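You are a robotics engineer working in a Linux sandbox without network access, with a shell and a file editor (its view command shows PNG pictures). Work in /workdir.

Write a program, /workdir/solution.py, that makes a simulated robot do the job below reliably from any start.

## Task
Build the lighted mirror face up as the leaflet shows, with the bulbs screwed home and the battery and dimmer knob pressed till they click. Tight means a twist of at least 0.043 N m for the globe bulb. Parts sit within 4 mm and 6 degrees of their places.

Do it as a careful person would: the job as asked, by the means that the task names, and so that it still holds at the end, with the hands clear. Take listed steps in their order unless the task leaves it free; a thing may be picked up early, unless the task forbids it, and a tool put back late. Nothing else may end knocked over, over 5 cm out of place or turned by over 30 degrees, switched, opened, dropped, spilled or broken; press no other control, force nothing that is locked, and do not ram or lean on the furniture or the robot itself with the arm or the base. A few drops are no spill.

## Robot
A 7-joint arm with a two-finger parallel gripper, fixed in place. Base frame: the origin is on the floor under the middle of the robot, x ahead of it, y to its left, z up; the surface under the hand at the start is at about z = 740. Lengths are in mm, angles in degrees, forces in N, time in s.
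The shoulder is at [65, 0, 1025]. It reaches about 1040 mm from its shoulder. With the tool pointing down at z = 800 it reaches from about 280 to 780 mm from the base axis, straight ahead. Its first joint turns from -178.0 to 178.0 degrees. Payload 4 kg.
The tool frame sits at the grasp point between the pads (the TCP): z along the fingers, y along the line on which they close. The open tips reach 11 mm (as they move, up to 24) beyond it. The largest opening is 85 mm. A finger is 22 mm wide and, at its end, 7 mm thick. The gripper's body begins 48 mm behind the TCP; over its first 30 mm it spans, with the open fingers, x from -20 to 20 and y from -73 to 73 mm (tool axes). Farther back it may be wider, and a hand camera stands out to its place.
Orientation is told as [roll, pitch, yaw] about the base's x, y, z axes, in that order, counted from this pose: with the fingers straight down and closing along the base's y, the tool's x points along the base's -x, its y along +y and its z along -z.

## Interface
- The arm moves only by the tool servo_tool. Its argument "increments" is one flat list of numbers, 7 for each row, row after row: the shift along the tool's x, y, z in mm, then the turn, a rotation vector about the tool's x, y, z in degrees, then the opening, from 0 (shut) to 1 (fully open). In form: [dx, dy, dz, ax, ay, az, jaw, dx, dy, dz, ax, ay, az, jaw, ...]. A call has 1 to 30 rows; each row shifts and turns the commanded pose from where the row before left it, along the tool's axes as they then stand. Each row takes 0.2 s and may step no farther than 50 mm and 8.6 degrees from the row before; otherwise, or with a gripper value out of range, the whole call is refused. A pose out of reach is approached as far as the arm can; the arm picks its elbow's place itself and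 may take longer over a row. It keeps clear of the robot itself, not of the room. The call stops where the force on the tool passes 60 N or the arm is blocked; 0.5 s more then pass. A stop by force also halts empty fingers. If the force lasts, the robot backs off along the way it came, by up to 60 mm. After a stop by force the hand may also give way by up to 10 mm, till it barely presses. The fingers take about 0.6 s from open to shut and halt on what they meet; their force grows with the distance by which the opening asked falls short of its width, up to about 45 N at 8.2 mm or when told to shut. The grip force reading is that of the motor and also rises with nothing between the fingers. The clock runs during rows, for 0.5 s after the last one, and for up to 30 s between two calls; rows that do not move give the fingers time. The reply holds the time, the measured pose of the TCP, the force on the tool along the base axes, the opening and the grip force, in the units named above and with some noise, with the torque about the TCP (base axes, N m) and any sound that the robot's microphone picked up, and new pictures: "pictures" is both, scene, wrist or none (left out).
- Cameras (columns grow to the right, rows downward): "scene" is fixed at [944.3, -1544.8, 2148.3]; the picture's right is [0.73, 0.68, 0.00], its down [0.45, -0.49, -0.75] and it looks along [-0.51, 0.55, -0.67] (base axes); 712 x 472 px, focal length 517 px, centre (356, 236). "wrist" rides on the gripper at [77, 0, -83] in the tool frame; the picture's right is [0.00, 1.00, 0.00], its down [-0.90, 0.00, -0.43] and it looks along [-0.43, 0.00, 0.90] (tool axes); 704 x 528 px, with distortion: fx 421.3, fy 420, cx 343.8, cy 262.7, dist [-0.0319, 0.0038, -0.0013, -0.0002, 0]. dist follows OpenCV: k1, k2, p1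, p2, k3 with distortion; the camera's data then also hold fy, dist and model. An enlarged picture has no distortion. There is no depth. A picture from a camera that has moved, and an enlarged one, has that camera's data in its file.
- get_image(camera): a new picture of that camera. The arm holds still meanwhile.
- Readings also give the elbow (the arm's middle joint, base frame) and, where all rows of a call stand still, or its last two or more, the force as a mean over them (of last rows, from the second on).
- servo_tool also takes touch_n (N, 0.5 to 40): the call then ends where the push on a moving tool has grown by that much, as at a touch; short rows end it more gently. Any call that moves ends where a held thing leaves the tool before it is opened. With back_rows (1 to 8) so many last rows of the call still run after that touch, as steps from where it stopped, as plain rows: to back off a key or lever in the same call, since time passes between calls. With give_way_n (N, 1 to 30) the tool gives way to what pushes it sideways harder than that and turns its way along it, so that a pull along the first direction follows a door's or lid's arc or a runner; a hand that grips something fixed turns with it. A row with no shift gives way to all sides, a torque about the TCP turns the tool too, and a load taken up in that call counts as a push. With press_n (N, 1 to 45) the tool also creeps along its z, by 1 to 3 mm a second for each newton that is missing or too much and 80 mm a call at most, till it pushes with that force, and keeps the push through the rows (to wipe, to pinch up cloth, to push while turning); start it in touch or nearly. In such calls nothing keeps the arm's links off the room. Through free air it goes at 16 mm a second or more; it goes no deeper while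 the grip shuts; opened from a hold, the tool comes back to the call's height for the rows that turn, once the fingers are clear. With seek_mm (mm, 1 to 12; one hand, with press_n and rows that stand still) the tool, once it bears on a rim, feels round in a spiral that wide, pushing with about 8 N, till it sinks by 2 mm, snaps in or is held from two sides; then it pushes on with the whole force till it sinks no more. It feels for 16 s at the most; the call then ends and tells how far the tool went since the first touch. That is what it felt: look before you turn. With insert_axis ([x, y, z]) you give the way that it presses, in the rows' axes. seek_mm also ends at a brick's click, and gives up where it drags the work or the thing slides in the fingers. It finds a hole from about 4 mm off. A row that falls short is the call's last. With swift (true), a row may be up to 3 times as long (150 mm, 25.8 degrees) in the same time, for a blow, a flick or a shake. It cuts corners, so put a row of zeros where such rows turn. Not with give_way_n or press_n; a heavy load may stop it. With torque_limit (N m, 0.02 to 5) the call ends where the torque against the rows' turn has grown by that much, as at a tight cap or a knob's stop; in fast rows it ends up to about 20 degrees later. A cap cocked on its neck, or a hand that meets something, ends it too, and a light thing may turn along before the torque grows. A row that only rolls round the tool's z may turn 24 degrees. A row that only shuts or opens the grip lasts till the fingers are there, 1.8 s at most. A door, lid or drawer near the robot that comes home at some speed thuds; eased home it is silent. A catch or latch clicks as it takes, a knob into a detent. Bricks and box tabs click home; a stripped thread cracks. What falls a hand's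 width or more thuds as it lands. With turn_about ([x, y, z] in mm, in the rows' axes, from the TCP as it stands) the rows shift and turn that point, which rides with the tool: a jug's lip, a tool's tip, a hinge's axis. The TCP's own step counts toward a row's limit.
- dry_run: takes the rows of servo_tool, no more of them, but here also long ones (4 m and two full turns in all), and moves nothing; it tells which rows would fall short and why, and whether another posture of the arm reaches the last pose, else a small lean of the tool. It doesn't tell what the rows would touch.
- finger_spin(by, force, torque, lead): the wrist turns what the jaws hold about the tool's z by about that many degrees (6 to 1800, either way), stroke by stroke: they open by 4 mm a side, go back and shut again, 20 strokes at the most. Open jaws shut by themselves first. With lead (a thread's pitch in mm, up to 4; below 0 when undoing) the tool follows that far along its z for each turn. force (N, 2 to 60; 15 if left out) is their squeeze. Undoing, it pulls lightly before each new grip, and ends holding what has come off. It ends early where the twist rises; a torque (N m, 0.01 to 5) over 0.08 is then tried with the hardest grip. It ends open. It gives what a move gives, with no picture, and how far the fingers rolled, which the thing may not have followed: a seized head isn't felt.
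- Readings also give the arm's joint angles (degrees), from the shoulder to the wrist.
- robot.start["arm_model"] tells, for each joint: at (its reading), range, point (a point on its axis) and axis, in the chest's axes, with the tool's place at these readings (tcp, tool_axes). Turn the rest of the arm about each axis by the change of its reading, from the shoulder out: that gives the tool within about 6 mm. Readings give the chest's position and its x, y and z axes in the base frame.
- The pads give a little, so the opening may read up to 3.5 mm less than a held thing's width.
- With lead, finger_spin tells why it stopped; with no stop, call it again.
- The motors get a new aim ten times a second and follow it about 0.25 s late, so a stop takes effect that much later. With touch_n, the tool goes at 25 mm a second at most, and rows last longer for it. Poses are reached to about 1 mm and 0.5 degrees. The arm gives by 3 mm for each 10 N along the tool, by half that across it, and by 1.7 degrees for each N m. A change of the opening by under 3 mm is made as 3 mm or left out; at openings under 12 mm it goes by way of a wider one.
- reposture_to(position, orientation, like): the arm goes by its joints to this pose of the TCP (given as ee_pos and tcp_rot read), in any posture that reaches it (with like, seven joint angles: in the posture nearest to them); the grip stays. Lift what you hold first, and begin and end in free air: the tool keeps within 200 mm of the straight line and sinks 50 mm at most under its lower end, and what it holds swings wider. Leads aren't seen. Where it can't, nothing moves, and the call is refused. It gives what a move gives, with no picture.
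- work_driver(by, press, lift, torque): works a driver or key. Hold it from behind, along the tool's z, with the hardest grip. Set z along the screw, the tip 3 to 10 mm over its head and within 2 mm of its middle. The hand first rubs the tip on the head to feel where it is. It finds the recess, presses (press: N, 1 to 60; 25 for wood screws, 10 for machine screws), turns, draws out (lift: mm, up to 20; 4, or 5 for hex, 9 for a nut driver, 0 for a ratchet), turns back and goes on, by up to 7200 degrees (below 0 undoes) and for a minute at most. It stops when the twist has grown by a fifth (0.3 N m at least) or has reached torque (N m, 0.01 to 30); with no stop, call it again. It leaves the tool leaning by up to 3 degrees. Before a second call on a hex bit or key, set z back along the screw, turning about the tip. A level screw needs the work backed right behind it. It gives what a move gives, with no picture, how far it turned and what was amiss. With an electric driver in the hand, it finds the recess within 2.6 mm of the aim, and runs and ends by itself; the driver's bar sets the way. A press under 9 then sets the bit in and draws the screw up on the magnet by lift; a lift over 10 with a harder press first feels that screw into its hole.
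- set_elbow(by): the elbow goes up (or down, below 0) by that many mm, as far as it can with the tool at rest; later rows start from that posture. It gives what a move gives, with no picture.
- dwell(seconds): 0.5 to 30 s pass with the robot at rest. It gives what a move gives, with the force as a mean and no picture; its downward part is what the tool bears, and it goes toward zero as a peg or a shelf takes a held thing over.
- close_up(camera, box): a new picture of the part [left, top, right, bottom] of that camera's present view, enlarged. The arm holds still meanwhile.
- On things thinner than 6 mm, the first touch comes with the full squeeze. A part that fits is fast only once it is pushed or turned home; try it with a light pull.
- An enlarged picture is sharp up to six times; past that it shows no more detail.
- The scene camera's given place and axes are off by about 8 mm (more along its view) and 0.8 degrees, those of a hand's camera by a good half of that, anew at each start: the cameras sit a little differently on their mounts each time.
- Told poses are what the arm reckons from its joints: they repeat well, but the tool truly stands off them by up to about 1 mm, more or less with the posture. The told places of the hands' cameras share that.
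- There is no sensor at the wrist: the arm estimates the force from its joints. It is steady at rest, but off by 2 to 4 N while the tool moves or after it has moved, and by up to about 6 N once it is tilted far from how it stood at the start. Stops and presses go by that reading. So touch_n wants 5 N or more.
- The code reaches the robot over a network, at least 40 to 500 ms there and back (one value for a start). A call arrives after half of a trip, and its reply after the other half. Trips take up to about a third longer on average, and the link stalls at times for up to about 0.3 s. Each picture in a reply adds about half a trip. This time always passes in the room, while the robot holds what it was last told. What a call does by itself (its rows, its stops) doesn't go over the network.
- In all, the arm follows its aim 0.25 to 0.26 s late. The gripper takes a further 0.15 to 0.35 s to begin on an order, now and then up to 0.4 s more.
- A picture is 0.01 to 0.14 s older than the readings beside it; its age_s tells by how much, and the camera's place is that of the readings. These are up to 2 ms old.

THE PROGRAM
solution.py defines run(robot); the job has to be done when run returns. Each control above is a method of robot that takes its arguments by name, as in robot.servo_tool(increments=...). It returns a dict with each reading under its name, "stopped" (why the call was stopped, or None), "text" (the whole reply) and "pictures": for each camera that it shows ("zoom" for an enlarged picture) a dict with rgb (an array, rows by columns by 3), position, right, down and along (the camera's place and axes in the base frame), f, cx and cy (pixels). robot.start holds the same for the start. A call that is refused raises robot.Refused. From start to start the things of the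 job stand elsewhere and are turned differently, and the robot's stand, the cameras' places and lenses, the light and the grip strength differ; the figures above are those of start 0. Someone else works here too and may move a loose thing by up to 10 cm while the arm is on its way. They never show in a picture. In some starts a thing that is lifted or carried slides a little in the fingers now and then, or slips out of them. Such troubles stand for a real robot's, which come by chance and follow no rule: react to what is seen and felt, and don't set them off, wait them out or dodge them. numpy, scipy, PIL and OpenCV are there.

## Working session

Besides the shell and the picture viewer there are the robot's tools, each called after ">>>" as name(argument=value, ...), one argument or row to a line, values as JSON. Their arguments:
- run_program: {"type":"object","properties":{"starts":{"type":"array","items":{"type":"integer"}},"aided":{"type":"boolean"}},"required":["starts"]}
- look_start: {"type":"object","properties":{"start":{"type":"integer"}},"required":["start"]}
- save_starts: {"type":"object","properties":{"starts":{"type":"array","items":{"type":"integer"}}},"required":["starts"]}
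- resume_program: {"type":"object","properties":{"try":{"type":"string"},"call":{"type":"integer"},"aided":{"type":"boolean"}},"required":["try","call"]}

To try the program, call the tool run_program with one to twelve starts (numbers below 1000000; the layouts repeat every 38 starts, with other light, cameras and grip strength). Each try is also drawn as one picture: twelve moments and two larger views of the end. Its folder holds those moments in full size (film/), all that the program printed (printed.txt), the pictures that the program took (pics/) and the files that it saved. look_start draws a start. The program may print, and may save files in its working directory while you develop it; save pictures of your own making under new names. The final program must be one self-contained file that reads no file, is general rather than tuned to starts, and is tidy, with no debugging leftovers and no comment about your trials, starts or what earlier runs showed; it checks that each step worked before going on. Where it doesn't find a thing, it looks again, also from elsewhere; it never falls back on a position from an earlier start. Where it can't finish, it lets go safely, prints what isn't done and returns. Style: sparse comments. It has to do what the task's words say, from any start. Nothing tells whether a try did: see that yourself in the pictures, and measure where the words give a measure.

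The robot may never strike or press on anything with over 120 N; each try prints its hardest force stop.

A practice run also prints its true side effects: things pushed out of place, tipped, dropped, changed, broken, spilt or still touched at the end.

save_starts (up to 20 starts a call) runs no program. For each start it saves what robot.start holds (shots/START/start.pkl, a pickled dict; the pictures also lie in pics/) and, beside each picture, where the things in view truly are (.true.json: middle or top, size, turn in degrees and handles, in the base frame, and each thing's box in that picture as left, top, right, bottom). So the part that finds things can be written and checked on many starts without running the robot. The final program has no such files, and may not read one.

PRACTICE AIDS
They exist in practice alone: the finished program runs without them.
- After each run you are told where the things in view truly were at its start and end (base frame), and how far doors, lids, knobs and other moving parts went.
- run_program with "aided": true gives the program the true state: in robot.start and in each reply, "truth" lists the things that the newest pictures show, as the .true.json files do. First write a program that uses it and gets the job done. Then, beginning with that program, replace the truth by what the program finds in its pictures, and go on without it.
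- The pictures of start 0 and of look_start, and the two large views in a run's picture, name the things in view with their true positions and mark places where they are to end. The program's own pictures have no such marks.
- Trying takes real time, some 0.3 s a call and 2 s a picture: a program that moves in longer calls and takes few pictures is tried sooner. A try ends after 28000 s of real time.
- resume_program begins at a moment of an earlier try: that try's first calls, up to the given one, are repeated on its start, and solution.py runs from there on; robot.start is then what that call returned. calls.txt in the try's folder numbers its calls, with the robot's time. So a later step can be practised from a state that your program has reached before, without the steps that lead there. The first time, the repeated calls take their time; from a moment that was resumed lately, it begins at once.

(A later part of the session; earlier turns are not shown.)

```bash
cd /workdir; wc -l src/*; cat mk.sh; cat src/a_geometry.py src/b_parts.py
```

```text
  178 src/a_geometry.py
  109 src/b_parts.py
  203 src/c_vision.py
   87 src/d_arm.py
  172 src/e_find.py
  233 src/f_bench.py
  270 src/g_handler.py
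  387 src/h_builder.py
   13 src/z_run.py
 1652 total
#!/bin/bash
# mk.sh [main file] : debug build ; mk.sh final : clean build ; RES="021_start1 213" mk.sh : replays that log up to that call first
cd /workdir
if [ "$1" = final ]; then cat src/[a-z]_*.py | grep -v '^ *say(' > solution.py
else cat src/[a-y]_*.py ${1:-src/z_run.py} dev/debug.py > solution.py
[ -n "$RES" ] && echo "RESUME = ('${RES% *}', ${RES#* })" >> solution.py
fi
python -m py_compile solution.py
"""Builds the lighted mirror: battery, pane, trim rings, bulbs and dimmer knob, in the leaflet's order."""
from functools import cached_property
from itertools import combinations, islice, product

import cv2
import numpy as np
from scipy.ndimage import map_coordinates
from scipy.optimize import least_squares
from scipy.spatial.transform import Rotation

X, Y, Z = np.eye(3)


class Trouble(Exception):
    pass


# ---------------------------------------------------------------- geometry (mm, degrees)

def norm(v):
    return np.linalg.norm(v, axis=-1)


def unit(v):
    return v / np.maximum(norm(v), 1e-9)[..., None]


def wrap(degrees):
    return (degrees + 180) % 360 - 180


def angle(a, b):
    return np.degrees(np.arctan2(norm(np.cross(a, b)), np.dot(a, b)))


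def bearing(v):
    return np.degrees(np.arctan2(v[1], v[0]))


def toward(degrees):
    return np.array([np.cos(np.radians(degrees)), np.sin(np.radians(degrees)), 0])


def turn(vector):
    return Rotation.from_rotvec(vector, degrees=True).as_matrix()


def turn_of(R):
    return Rotation.from_matrix(R).as_rotvec(degrees=True)


def swing(a, b):
    """The shortest turn that takes direction a to b."""
    return unit(np.cross(a, b) + 1e-7 * X) * angle(a, b)


def hand(heading, lean=0, way=0):
    """Tool axes with the camera on the side `heading` and the fingers leaning toward `way`."""
    return turn(lean * np.cross(toward(way), Z)) @ turn(heading * Z) @ np.diag([1, -1, -1])


def heading_and_tilt(R):
    tilt = swing(-Z, R[:, 2])
    return bearing(turn(-tilt) @ R[:, 0]), tilt


class Pose:
    def __init__(self, p=(0, 0, 0), R=np.eye(3)):
        self.p, self.R = np.array(p, float), R

    def __call__(self, points):
        return np.asarray(points) @ self.R.T + self.p

    def __matmul__(self, other):
        return Pose(self(other.p), self.R @ other.R)

    def local(self, points):
        return (points - self.p) @ self.R

    def inverse(self):
        return Pose(-self.p @ self.R, self.R.T)

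    def moved(self, shift):
        return Pose(self.p + shift, self.R)

    def back(self, distance):
        return self.moved(-distance * self.R[:, 2])


# A curve is an array of (point, tangent) pairs.

def circle(r, at, count=32):
    t = np.arange(count) * 2 * np.pi / count
    out = np.c_[np.cos(t), np.sin(t), 0 * t]
    return np.stack([r * out + at, np.cross(Z, out)], 1)


def line(a, b, count):
    points = np.linspace(a, b, count + 2)[1:-1]
    return np.stack([points, np.tile(unit(np.subtract(b, a)), (count, 1))], 1)


def polygon(corners, z, step):
    ends = np.c_[corners, np.full(len(corners), z)].astype(float)
    return np.concatenate([line(a, b, max(2, int(norm(b - a) / step))) for a, b in zip(ends, np.roll(ends, 1, 0))])


def rectangle(x0, x1, y0, y1, z, step):
    return polygon([(x0, y0), (x1, y0), (x1, y1), (x0, y1)], z, step)


NO_CURVE = np.zeros((0, 2, 3))


class Box:
    def __init__(self, x0, x1, y0, y1, z0, z1):
        self.middle = np.array([x1 + x0, y1 + y0, z1 + z0]) / 2
        self.half = np.array([x1 - x0, y1 - y0, z1 - z0]) / 2

    def distance(self, q):
        d = np.abs(q - self.middle) - self.half
        return norm(np.maximum(d, 0)) + np.minimum(d.max(-1), 0)

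    def silhouette(self, eye):
        return NO_CURVE


class Hollowed(Box):
    def __init__(self, body, *holes):
        self.body, self.holes = body, holes

    def distance(self, q):
        return np.max([self.body.distance(q), *[-hole.distance(q) for hole in self.holes]], axis=0)


class Ball:
    def __init__(self, r, at=(0, 0, 0)):
        self.r, self.at = r, np.array(at)

    def distance(self, q):
        return norm(q - self.at) - self.r

    def silhouette(self, eye):
        k = self.r / norm(eye - self.at)
        return circle(self.r * np.sqrt(1 - k * k), self.r * k * Z, 48) @ turn(swing(Z, eye - self.at)).T + [self.at, 0 * Z]


class Cone:
    """A cut cone or cylinder along z, hollow if it has a bore."""

    def __init__(self, r0, z0, r1, z1, bore=0, at=(0, 0)):
        self.r0, self.z0, self.r1, self.z1, self.bore, self.at = r0, z0, r1, z1, bore, np.array([*at, 0])
        self.outward, self.upward = unit(np.array([z1 - z0, r0 - r1]))

    def distance(self, q):
        r, z = norm((q - self.at)[..., :2]), q[..., 2]
        side = (r - self.r0) * self.outward + (z - self.z0) * self.upward
        if self.bore:
            side = np.maximum(side, self.bore - r)
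        cap = np.maximum(self.z0 - z, z - self.z1)
        return np.hypot(np.maximum(side, 0), np.maximum(cap, 0)) + np.minimum(np.maximum(side, cap), 0)

    def silhouette(self, eye):
        eye = eye - self.at
        cosine = (self.r0 - self.upward / self.outward * (eye[2] - self.z0)) / max(norm(eye[:2]), 1e-6)
        if abs(cosine) > 0.95 or angle(eye, Z) < 12:
            return NO_CURVE
        ways = [toward(bearing(eye) + side * np.degrees(np.arccos(cosine))) for side in (1, -1)]
        count = int((self.z1 - self.z0) / 3) + 1
        return np.concatenate([line(self.at + self.r0 * w + self.z0 * Z, self.at + self.r1 * w + self.z1 * Z, count)
                               for w in ways])


class Thread(Cone):
    """Too shiny to show a steady outline."""

    def silhouette(self, eye):
        return NO_CURVE

# ---------------------------------------------------------------- the parts of the kit

class Shape:
    def __init__(self, name, size, solids, edges, spheres=()):
        self.name, self.size, self.solids = name, size, solids
        self.edges = np.concatenate([NO_CURVE, *edges])
        self.spheres = np.array([(*p, 0) for p in self.edges[::3, 0]] + list(spheres))


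SOCKETS = [(x, y) for x in (-105, 105) for y in (68, 0, -68)]
SOCKET_TOP, SHAFT_TOP, GLOBE_HOME, PANE_THICKNESS = 22, 12, 44, 3
SHAFT, POCKET = (0, -74), (0, 10)
POCKET_RIM = np.add(POCKET, [(36, 23.5), (15, 23.5), (15, 43), (-15, 43), (-15, 23.5), (-36, 23.5),
                             (-36, -23.5), (-15, -23.5), (-15, -43), (15, -43), (15, -23.5), (36, -23.5)])
TRAY_HOLES = [(x, y, 0) for x in (-70, 0, 70) for y in (-35, 35)]


def housing_with(bulbs):
    """The housing with bulbs home in these sockets."""
    body = Hollowed(Box(-125, 125, -95, 95, -40, 0), Box(-36, 36, -13.5, 33.5, -18, 9), Box(-15, 15, -33, 53, -14, 9))
    sockets = [Cone(10.5, 0, 10.5, SOCKET_TOP, at=s) for s in SOCKETS]
    rims = [circle(r, (*s, z), 16) for s in SOCKETS if s not in bulbs for r, z in ((10.5, 0), (10.1, 21.9), (7.85, 22.2))]
    return Shape('housing', 170,
                 [body, Cone(3, 0, 3, SHAFT_TOP, at=SHAFT), *sockets, *[Ball(18.8, (*s, GLOBE_HOME)) for s in bulbs]],
                 [rectangle(-125, 125, -95, 95, 0, 14), polygon(POCKET_RIM, 0, 7), circle(3, (*SHAFT, SHAFT_TOP), 10), *rims])


# Flat parts have their origin in the middle of their top, small parts in their middle, the bulb in its globe's.
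HOUSING = housing_with(())
PANE = Shape('pane', 180, [Box(-140, 140, -110, 110, -PANE_THICKNESS, 0)],
             [rectangle(-140, 140, -110, 110, 0, 10), circle(7.4, (*SHAFT, 0), 12),
              *[circle(11.5, (*s, 0), 20) for s in SOCKETS]])
TRAY = Shape('tray', 110, [Box(-90, 90, -55, 55, -15, 0)],
             [rectangle(-90, 90, -55, 55, 0, 10), *[circle(7.75, h, 12) for h in TRAY_HOLES]])
# In the tray's frame: the mat, the pane's rails, and the space beyond the end of the bench.
BOARD = Shape('board', 2000, [Box(-695, 185, -220, 80, -21, -15), Box(-627, -475, -117, -9, -15, 9),
                              Box(-999, -860, -999, 999, -99, 999)], [])
LEAFLET = Shape('leaflet', 400, [Box(-212, 212, 0, 305, -200, 0)], [rectangle(-212, 212, 0, 305, 0, 10)])
BATTERY = Shape('battery', 45, [Box(-35, 35, -22.5, 22.5, -8, 8)],
                [rectangle(-34.6, 34.6, -22.1, 22.1, 7.6, 4), rectangle(-15.3, 15.3, -17.3, 17.3, 8.1, 3)])
RING = Shape('ring', 20, [Cone(17.5, -7, 17.5, 7, bore=12)],
             [circle(r, z * Z) for r in (17.5, 12) for z in (7, -7)])
KNOB = Shape('knob', 16, [Cone(12.9, -8, 12.9, 6.8), Cone(12.9, 6.8, 11.7, 8)],
             [circle(12.9, 6.8 * Z), circle(12.9, -7 * Z), circle(11.7, 8 * Z, 16)])
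BULB = Shape('bulb', 36, [Ball(18.8), Cone(10.2, -21.8, 15.8, -10.5), Thread(6.6, -35, 6.6, -21.8)],
             [circle(10.1, -21.8 * Z)], [(0, 0, 0, 19), (0, 0, -25, 6.6), (0, 0, -29.5, 6.6)])
GLOBE = Shape('globe', 20, BULB.solids[:1], [])
SOCKET = Shape('socket', 25, [Cone(10.5, 0, 10.5, SOCKET_TOP)], [circle(10.5, 0 * Z), circle(10.5, 21 * Z)])
KIT = {BATTERY: 1, BULB: 6, RING: 6, KNOB: 1}


class Thing:
    def __init__(self, shape, pose):
        self.shape, self.pose = shape, pose

    def distance(self, points):
        q = self.pose.local(points)
        return np.min([solid.distance(q) for solid in self.shape.solids], axis=0)

    def gap(self, other):
        return (other.distance(self.pose(self.shape.spheres[:, :3])) - self.shape.spheres[:, 3]).min()

    def outline(self, eye, others=()):
        """Its edges and silhouettes that show from `eye`, in its own frame."""
        curve = np.concatenate([self.shape.edges, *[s.silhouette(self.pose.local(eye)) for s in self.shape.solids]])
        points = self.pose(curve[:, 0])
        rays = unit(eye - points)
        blockers = [self, *[t for t in others if t is not self and t.may_hide(self, eye)]]
        travelled, hidden = np.full(len(points), 0.8), np.zeros(len(points), bool)
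        for _ in range(22):
            gap = np.min([t.distance(points + rays * travelled[:, None]) for t in blockers], axis=0)
            hidden |= gap < -0.2
            travelled = np.minimum(travelled + np.maximum(gap, 1.2), norm(eye - points))
        return curve[~hidden]

    def may_hide(self, other, eye):
        way = np.linspace(other.pose.p, eye, 12)
        return self.distance(way).min() < other.shape.size + 15


def fingertip(width):
    """How far the fingertips reach beyond the TCP at this opening."""
    return np.sqrt(57.5 ** 2 - (width / 2 - 5.5) ** 2) - 33


def finger(width, side):
    """Spheres (x, y, z, r) that fill one finger with its linkage."""
    y, tip = width / 2, fingertip(width)
    swung = np.radians(39 - 46 * width / 85)
    knuckle = np.array([30.6 + 31.7 * np.cos(swung), -83.5 + 31.7 * np.sin(swung)])
    joint = np.array([y + 25.5, tip - 51])
    spheres = [(x, y + dy, tip - dz, 1.5) for x in (-9.5, -3, 3, 9.5) for dy in (1.5, 6) for dz in (1.5, 7, 13, 20, 28)]
    spheres += [(x, y + dy, tip - dz, r) for x in (-6, 6) for dy, dz, r in ((7, 24, 5), (9, 33, 7), (16, 43, 8))]
    spheres += [(x, *yz, 8) for x in (-6, 6) for yz in np.linspace(joint, knuckle, 4)]
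    spheres += [(x, *yz, 8) for x in (-12, 12) for yz in np.linspace((y + 7.5, tip - 44), (13, -77), 4)]
    return np.array(spheres) * (1, side, 1, 1)


WRIST = np.array([(0, y, -72, 22) for y in (-20, 0, 20)] + [(0, 0, -z, 46) for z in range(112, 340, 28)]
                 + [(79, 0, -90, 22), (55, 0, -112, 16)] + [(55, y, -185, 24) for y in (-30, 0, 30)], float)


def gripper(width):
    return np.concatenate([finger(width, 1), finger(width, -1), WRIST])


HAND = Shape('hand', 340, [], [], gripper(22))
```

```bash
cd /workdir; cat src/c_vision.py src/d_arm.py
```

```text
# ---------------------------------------------------------------- seeing

def camera_pose(picture):
    axes = np.array([picture['right'], picture['down'], picture['along']], float).T
    return Pose(picture['position'], Rotation.from_matrix(axes).as_matrix())


class Camera:
    """The wrist camera's told place on the tool, and the correction found for it."""

    def __init__(self, mount):
        self.mount, self.correction, self.doubt = mount, Pose(), 5


class View:
    def __init__(self, picture, camera, width):
        self.camera, self.width, self.told = camera, width, camera_pose(picture)
        self.tool = self.told @ camera.mount.inverse()
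        self.rgb = picture['rgb']
        self.focal = np.array([picture['f'], picture.get('fy', picture['f'])])
        self.centre = np.array([picture['cx'], picture['cy']]) - 0.5
        self.lens = np.array(picture.get('dist', np.zeros(5)), float)
        self.mask_fingers(camera.doubt)

    @property
    def pose(self):
        return self.told @ self.camera.correction

    def project(self, points, pose=None):
        q = (pose or self.pose).local(points)
        depth = np.maximum(q[..., 2], 1)
        x, y = np.clip(q[..., 0] / depth, -2, 2), np.clip(q[..., 1] / depth, -2, 2)
        k1, k2, p1, p2, k3 = self.lens
        r = x * x + y * y
        g = 1 + r * (k1 + r * (k2 + r * k3)) + 2 * (p1 * y + p2 * x)
        return np.stack([x * g + p2 * r, y * g + p1 * r], -1) * self.focal + self.centre

    def cast(self, pixels, z):
        """Where these pixels' rays meet the level z."""
        flat = cv2.undistortPoints(((pixels - self.centre) / self.focal).reshape(-1, 1, 2), np.eye(3), self.lens)[:, 0]
        rays = np.c_[flat, np.ones(len(flat))] @ self.pose.R.T
        return self.pose.p + rays * (z - self.pose.p[2]) / np.minimum(rays[:, 2:], -1e-3)

    def frames(self, point, margin=0):
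        uv = self.project(point)
        return (uv > -margin).all() and (uv < np.add(self.rgb.shape[1::-1], margin)).all()

    def scale(self, point):
        return self.focal[0] / max(self.pose.local(point)[2], 50)

    def mask_fingers(self, margin):
        mask = np.zeros(self.rgb.shape[:2], np.uint8)
        mask[3:-3, 3:-3] = 1
        corners = np.array(list(product((-1, 1), repeat=3)))
        for side in (1, -1):
            spheres = finger(self.width, side)
            for part in (spheres[:44], spheres[42:46], spheres[44:][spheres[44:, 2] > -50]):
                points = (part[:, None, :3] + corners * (part[:, 3, None, None] + margin)).reshape(-1, 3)
                cv2.fillConvexPoly(mask, cv2.convexHull(self.project(self.tool(points)).astype(np.int32)), 0)
        self.clear = mask.astype(bool)

    def pixel(self, uv):
        rows, columns = self.rgb.shape[:2]
        return np.clip(uv[..., 1] + 0.5, 0, rows - 1).astype(int), np.clip(uv[..., 0] + 0.5, 0, columns - 1).astype(int)

    def colours(self, points):
        pixels = self.pixel(self.project(points))
        return self.rgb[pixels][self.clear[pixels]].astype(float)

    def slopes(self, blur):
        """Colour gradients along x and y, relative to the brightness nearby."""
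        image = cv2.GaussianBlur(self.rgb.astype(np.float32), (0, 0), blur)
        level = cv2.GaussianBlur(image.mean(2), (0, 0), 3)[..., None] + 50
        return [cv2.Sobel(image, -1, dx, 1 - dx) * (blur / 8) / level for dx in (1, 0)]

    @cached_property
    def sharp(self):
        return np.dstack(self.slopes(0.8)).astype(np.float16)

    @cached_property
    def grain(self):
        """Per pixel, the edge direction doubled, as a complex number that is small where there is no clear edge."""
        gx, gy = self.slopes(1.1)
        xx, yy, xy = (gx * gx).sum(2), (gy * gy).sum(2), (gx * gy).sum(2)
        field = np.dstack([xx - yy, 2 * xy]) / (xx + yy + 0.025 ** 2)[..., None]
        return cv2.GaussianBlur(field, (0, 0), 0.8).view(np.complex64)[..., 0] * self.clear

    def trace(self, pose, curve):
        """Pixels and normals of a curve."""
        uv = self.project(pose(curve[:, 0]))
        along = unit(self.project(pose(curve[:, 0] + 0.05 * curve[:, 1])) - uv)
        return uv, along[:, ::-1] * (1, -1)

    def edges(self, uv, normals, reach):
        """Along each normal the likeliest edge within about `reach` pixels: its offset and its clearness, 0 to 1."""
        steps = np.arange(-np.ceil(2 * reach + 1), np.ceil(2 * reach + 1.1), 0.5)
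        spots = uv[:, None] + normals[:, None] * steps[:, None]
        corner = np.floor(spots)
        share, g = spots - corner, 0
        for offset in product((0, 1), repeat=2):
            g = g + self.sharp[self.pixel(corner + offset)] * np.prod(np.where(offset, share, 1 - share), -1)[..., None]
        nx, ny = normals.T[:, :, None, None]
        across, along = norm(g[..., :3] * nx + g[..., 3:] * ny), norm(g[..., :3] * ny - g[..., 3:] * nx)
        a, b, c = across[:, :-2], across[:, 1:-1], across[:, 2:]
        strength = np.maximum(b - 1.5 * along[:, 1:-1], 0) * ((b >= a) & (b > c))
        clearness = strength ** 2 / (strength ** 2 + 0.02 ** 2)
        offsets = steps[1:-1] + 0.25 * (a - c) / np.minimum(a - 2 * b + c, -1e-9)
        best = np.arange(len(uv)), (clearness * strength ** 0.25 * np.exp(-0.5 * (steps[1:-1] / reach) ** 2)).argmax(1)
        return np.clip(offsets[best], -99, 99), clearness[best]


def shown(thing, view, others=()):
    curve = thing.outline(view.pose.p, others)
    return curve[view.clear[view.pixel(view.project(thing.pose(curve[:, 0])))]]


def scan(thing, views, shifts, others=()):
    """How well the thing's outline meets the views' edges after each of these small shifts, up to 1."""
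    total, seen, most = 0, 0, 1
    for view in views:
        curve = thing.outline(view.pose.p, others)
        uv, normals = view.trace(thing.pose, curve)
        drift = np.array([view.trace(thing.pose.moved(axis), curve)[0] - uv for axis in (X, Y, Z)], np.float32)
        pixels = view.pixel(np.tensordot(shifts.astype(np.float32), drift, 1) + uv.astype(np.float32))
        total = total + (view.grain[pixels] @ np.conj((normals @ [1, 1j]) ** 2).astype(np.complex64)).real
        seen, most = seen + view.clear[pixels].sum(1), max(most, len(curve))
    return total / np.maximum(seen, 0.7 * most)


def sightings(shape, view, places, floor):
    """The spots, best first, within 30 mm of these poses where the shape's outline scores above `floor`."""
    found = []
    for place in places:
        if view.frames(place.p, 30 * view.scale(place.p)):
            shifts = grid(31, np.clip(2.4 / view.scale(place.p), 1, 2))
            scores = scan(Thing(shape, place), [view], shifts @ place.R.T)
            found += [(scores[i], place.moved(place.R @ shifts[i])) for i in np.argsort(-scores)[:60] if scores[i] > floor]
    kept = []
    for score, pose in sorted(found, key=lambda f: -f[0]):
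        if all(norm(pose.p - other.p) > 14 for _, other in kept):
            kept.append((score, pose))
    return kept


def grid(reach, step):
    ticks = np.arange(-(reach // step), reach // step + 1) * step
    return np.array(list(product(ticks, ticks, [0])), float)


def matches(thing, view, curve, reach):
    uv, normals = view.trace(thing.pose, curve)
    offsets, clearness = view.edges(uv, normals, reach)
    return uv + normals * offsets[:, None], normals, clearness


def fit(thing, views, shift, spin, others=(), reach=2.5, free_camera=False):
    """Pull the thing's outline onto the edges within about `reach` mm.

    `shift` and `spin` say how far it is likely to be off, along and about its own axes.
    """
    start, camera = thing.pose, views[0].camera
    spread = np.r_[np.broadcast_to(shift, 3), np.broadcast_to(spin, 3), [5, 5, 5, 1, 1, 1] * free_camera]
    x = np.zeros(len(spread))

    def settle(x):
        d = x * spread
        thing.pose = start @ Pose(d[:3], turn(d[3:6]))
        if free_camera:
            camera.correction = Pose(d[6:9], turn(d[9:]))

    def misses(x):
        settle(x)
        return np.concatenate([((view.project(thing.pose(curve[:, 0])) - spots) * normals).sum(1) * weights
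                               for view, curve, spots, normals, weights in pairs] + [0.5 * x])

    for stage, share in enumerate((1, 0.7, 0.5, 0.3, 0.2, 0.15)):
        if stage in (0, 3):
            curves = [shown(thing, view, others) for view in views]
        pairs = []
        for view, curve in zip(views, curves):
            pixels = max(reach * share * view.scale(thing.pose.p), 1.2)
            spots, normals, clearness = matches(thing, view, curve, pixels)
            miss = ((view.project(thing.pose(curve[:, 0])) - spots) * normals).sum(1)
            pairs.append((view, curve, spots, normals, np.sqrt(clearness / (1 + (1.5 * miss / pixels) ** 2))))
        x = least_squares(misses, x, max_nfev=3).x
        settle(x)
    return agreement(thing, views, others)


def support(thing, views, others=(), slack=0.25):
    """For each visible point of the thing's outline, how well it lies on an edge, 0 to 1."""
    shares = []
    for view in views:
        pixels = 0.6 + slack * view.scale(thing.pose.p)
        offsets, clearness = view.edges(*view.trace(thing.pose, shown(thing, view, others)), pixels)
        shares.append(clearness * np.exp(-0.5 * (offsets / pixels) ** 2))
    return np.concatenate(shares)


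def agreement(thing, views, others=(), slack=0.25):
    shares = support(thing, views, others, slack)
    return shares.sum() / max(len(shares), 30)

# ---------------------------------------------------------------- the arm

SHOULDER = np.array([60, 0, 1025])
UPPER_ARM, FOREARM, WRIST_TO_TCP = 421, 314, 309.5


def roll(pose):
    """About what the last joint reads at this pose."""
    return wrap(heading_and_tilt(pose.R)[0] - bearing(pose.back(WRIST_TO_TCP).p - SHOULDER))


def ease(pose):
    """How far the pose is from the limits of reach and wrist bend, in about degrees; below 0 it is beyond them."""
    span = pose.back(WRIST_TO_TCP).p - SHOULDER
    length = norm(span)
    room = min(UPPER_ARM + FOREARM - 2 - length, length - 255) / 2
    if room < 0:
        return room
    bend = np.degrees(np.arccos((FOREARM ** 2 + length ** 2 - UPPER_ARM ** 2) / (2 * FOREARM * length)))
    forearm = turn(bend * unit(np.cross(Z, span))) @ span
    return min(room, 115 - angle(forearm, pose.R[:, 2]))


class Arm:
    def __init__(self, robot):
        self.robot, self.jaw, self.clicks = robot, 85, 0
        self.note(robot.start)

    def note(self, reply):
        R = Rotation.from_euler('xyz', reply['tcp_rot'], degrees=True).as_matrix() @ np.diag([-1, 1, -1])
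        self.reply, self.pose, self.width = reply, Pose(reply['ee_pos'], R), reply['grip_width']
        self.clicks += 'heard: snap' in reply.get('text', '')
        return reply

    def rows(self, path, step, sweep, start=None):
        rows, here = [], start or self.pose
        for goal in path:
            shift, spin = goal.p - here.p, turn_of(here.R.T @ goal.R)
            n = int(max(norm(shift) / step, norm(spin) / sweep)) + 1
            rows += [[*(shift / n @ here.R @ turn(spin * k / n)), *(spin / n), self.jaw / 85] for k in range(n)]
            here = goal
        return rows

    def send(self, rows, **options):
        for i in range(0, len(rows), 30):
            reply = self.note(self.robot.servo_tool(increments=np.ravel(rows[i:i + 30]).tolist(), **options))
            if reply['stopped'] or 'out of reach' in reply['text']:
                return False
        return True

    def move(self, *path, step=45, sweep=8, start=None, **options):
        """Go through these poses in straight lines; tells whether it got to the end."""
        return self.send(self.rows(path, step, sweep, start), **options)

    def stay(self, count=1, **options):
        return self.send([[0] * 6 + [self.jaw / 85]] * count, **options)

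    @property
    def holding(self):
        return self.width > self.jaw + 1.5

    def grip(self, jaw):
        self.jaw = jaw
        self.stay()

    def reaches(self, path):
        rows = self.rows(path, 400, 45)
        if len(rows) > 30:
            return False
        try:
            return 'every row is in reach' in self.robot.dry_run(increments=np.ravel(rows).tolist())['text']
        except self.robot.Refused:
            return False

    def glides(self, goal, rise):
        """Arched paths to the goal, turning the hand one way round or the other, the likelier first."""
        (h0, tilt0), (h1, tilt1) = heading_and_tilt(self.pose.R), heading_and_tilt(goal.R)
        now = self.reply['joint angles'][6]
        now += wrap(roll(self.pose) - now)
        ends = [roll(goal)] + [roll(goal) - np.sign(roll(goal)) * 360] * int(abs(roll(goal)) > 130)
        for end in sorted(ends, key=lambda e: abs(e) + abs(e - now) / 4):
            sweep = end - now + wrap(h1 - h0 - end + now)
            n = int(max(norm(goal.p - self.pose.p) / 70, abs(sweep) / 25, norm(tilt1 - tilt0) / 15, 3 * (rise > 0))) + 1
            yield [Pose(self.pose.p + t * (goal.p - self.pose.p) + rise * min(1, 4 * t, 4 - 4 * t) * Z,
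                        turn(tilt0 + t * (tilt1 - tilt0)) @ hand(h0 + t * sweep)) for t in np.arange(1, n + 1) / n]
```

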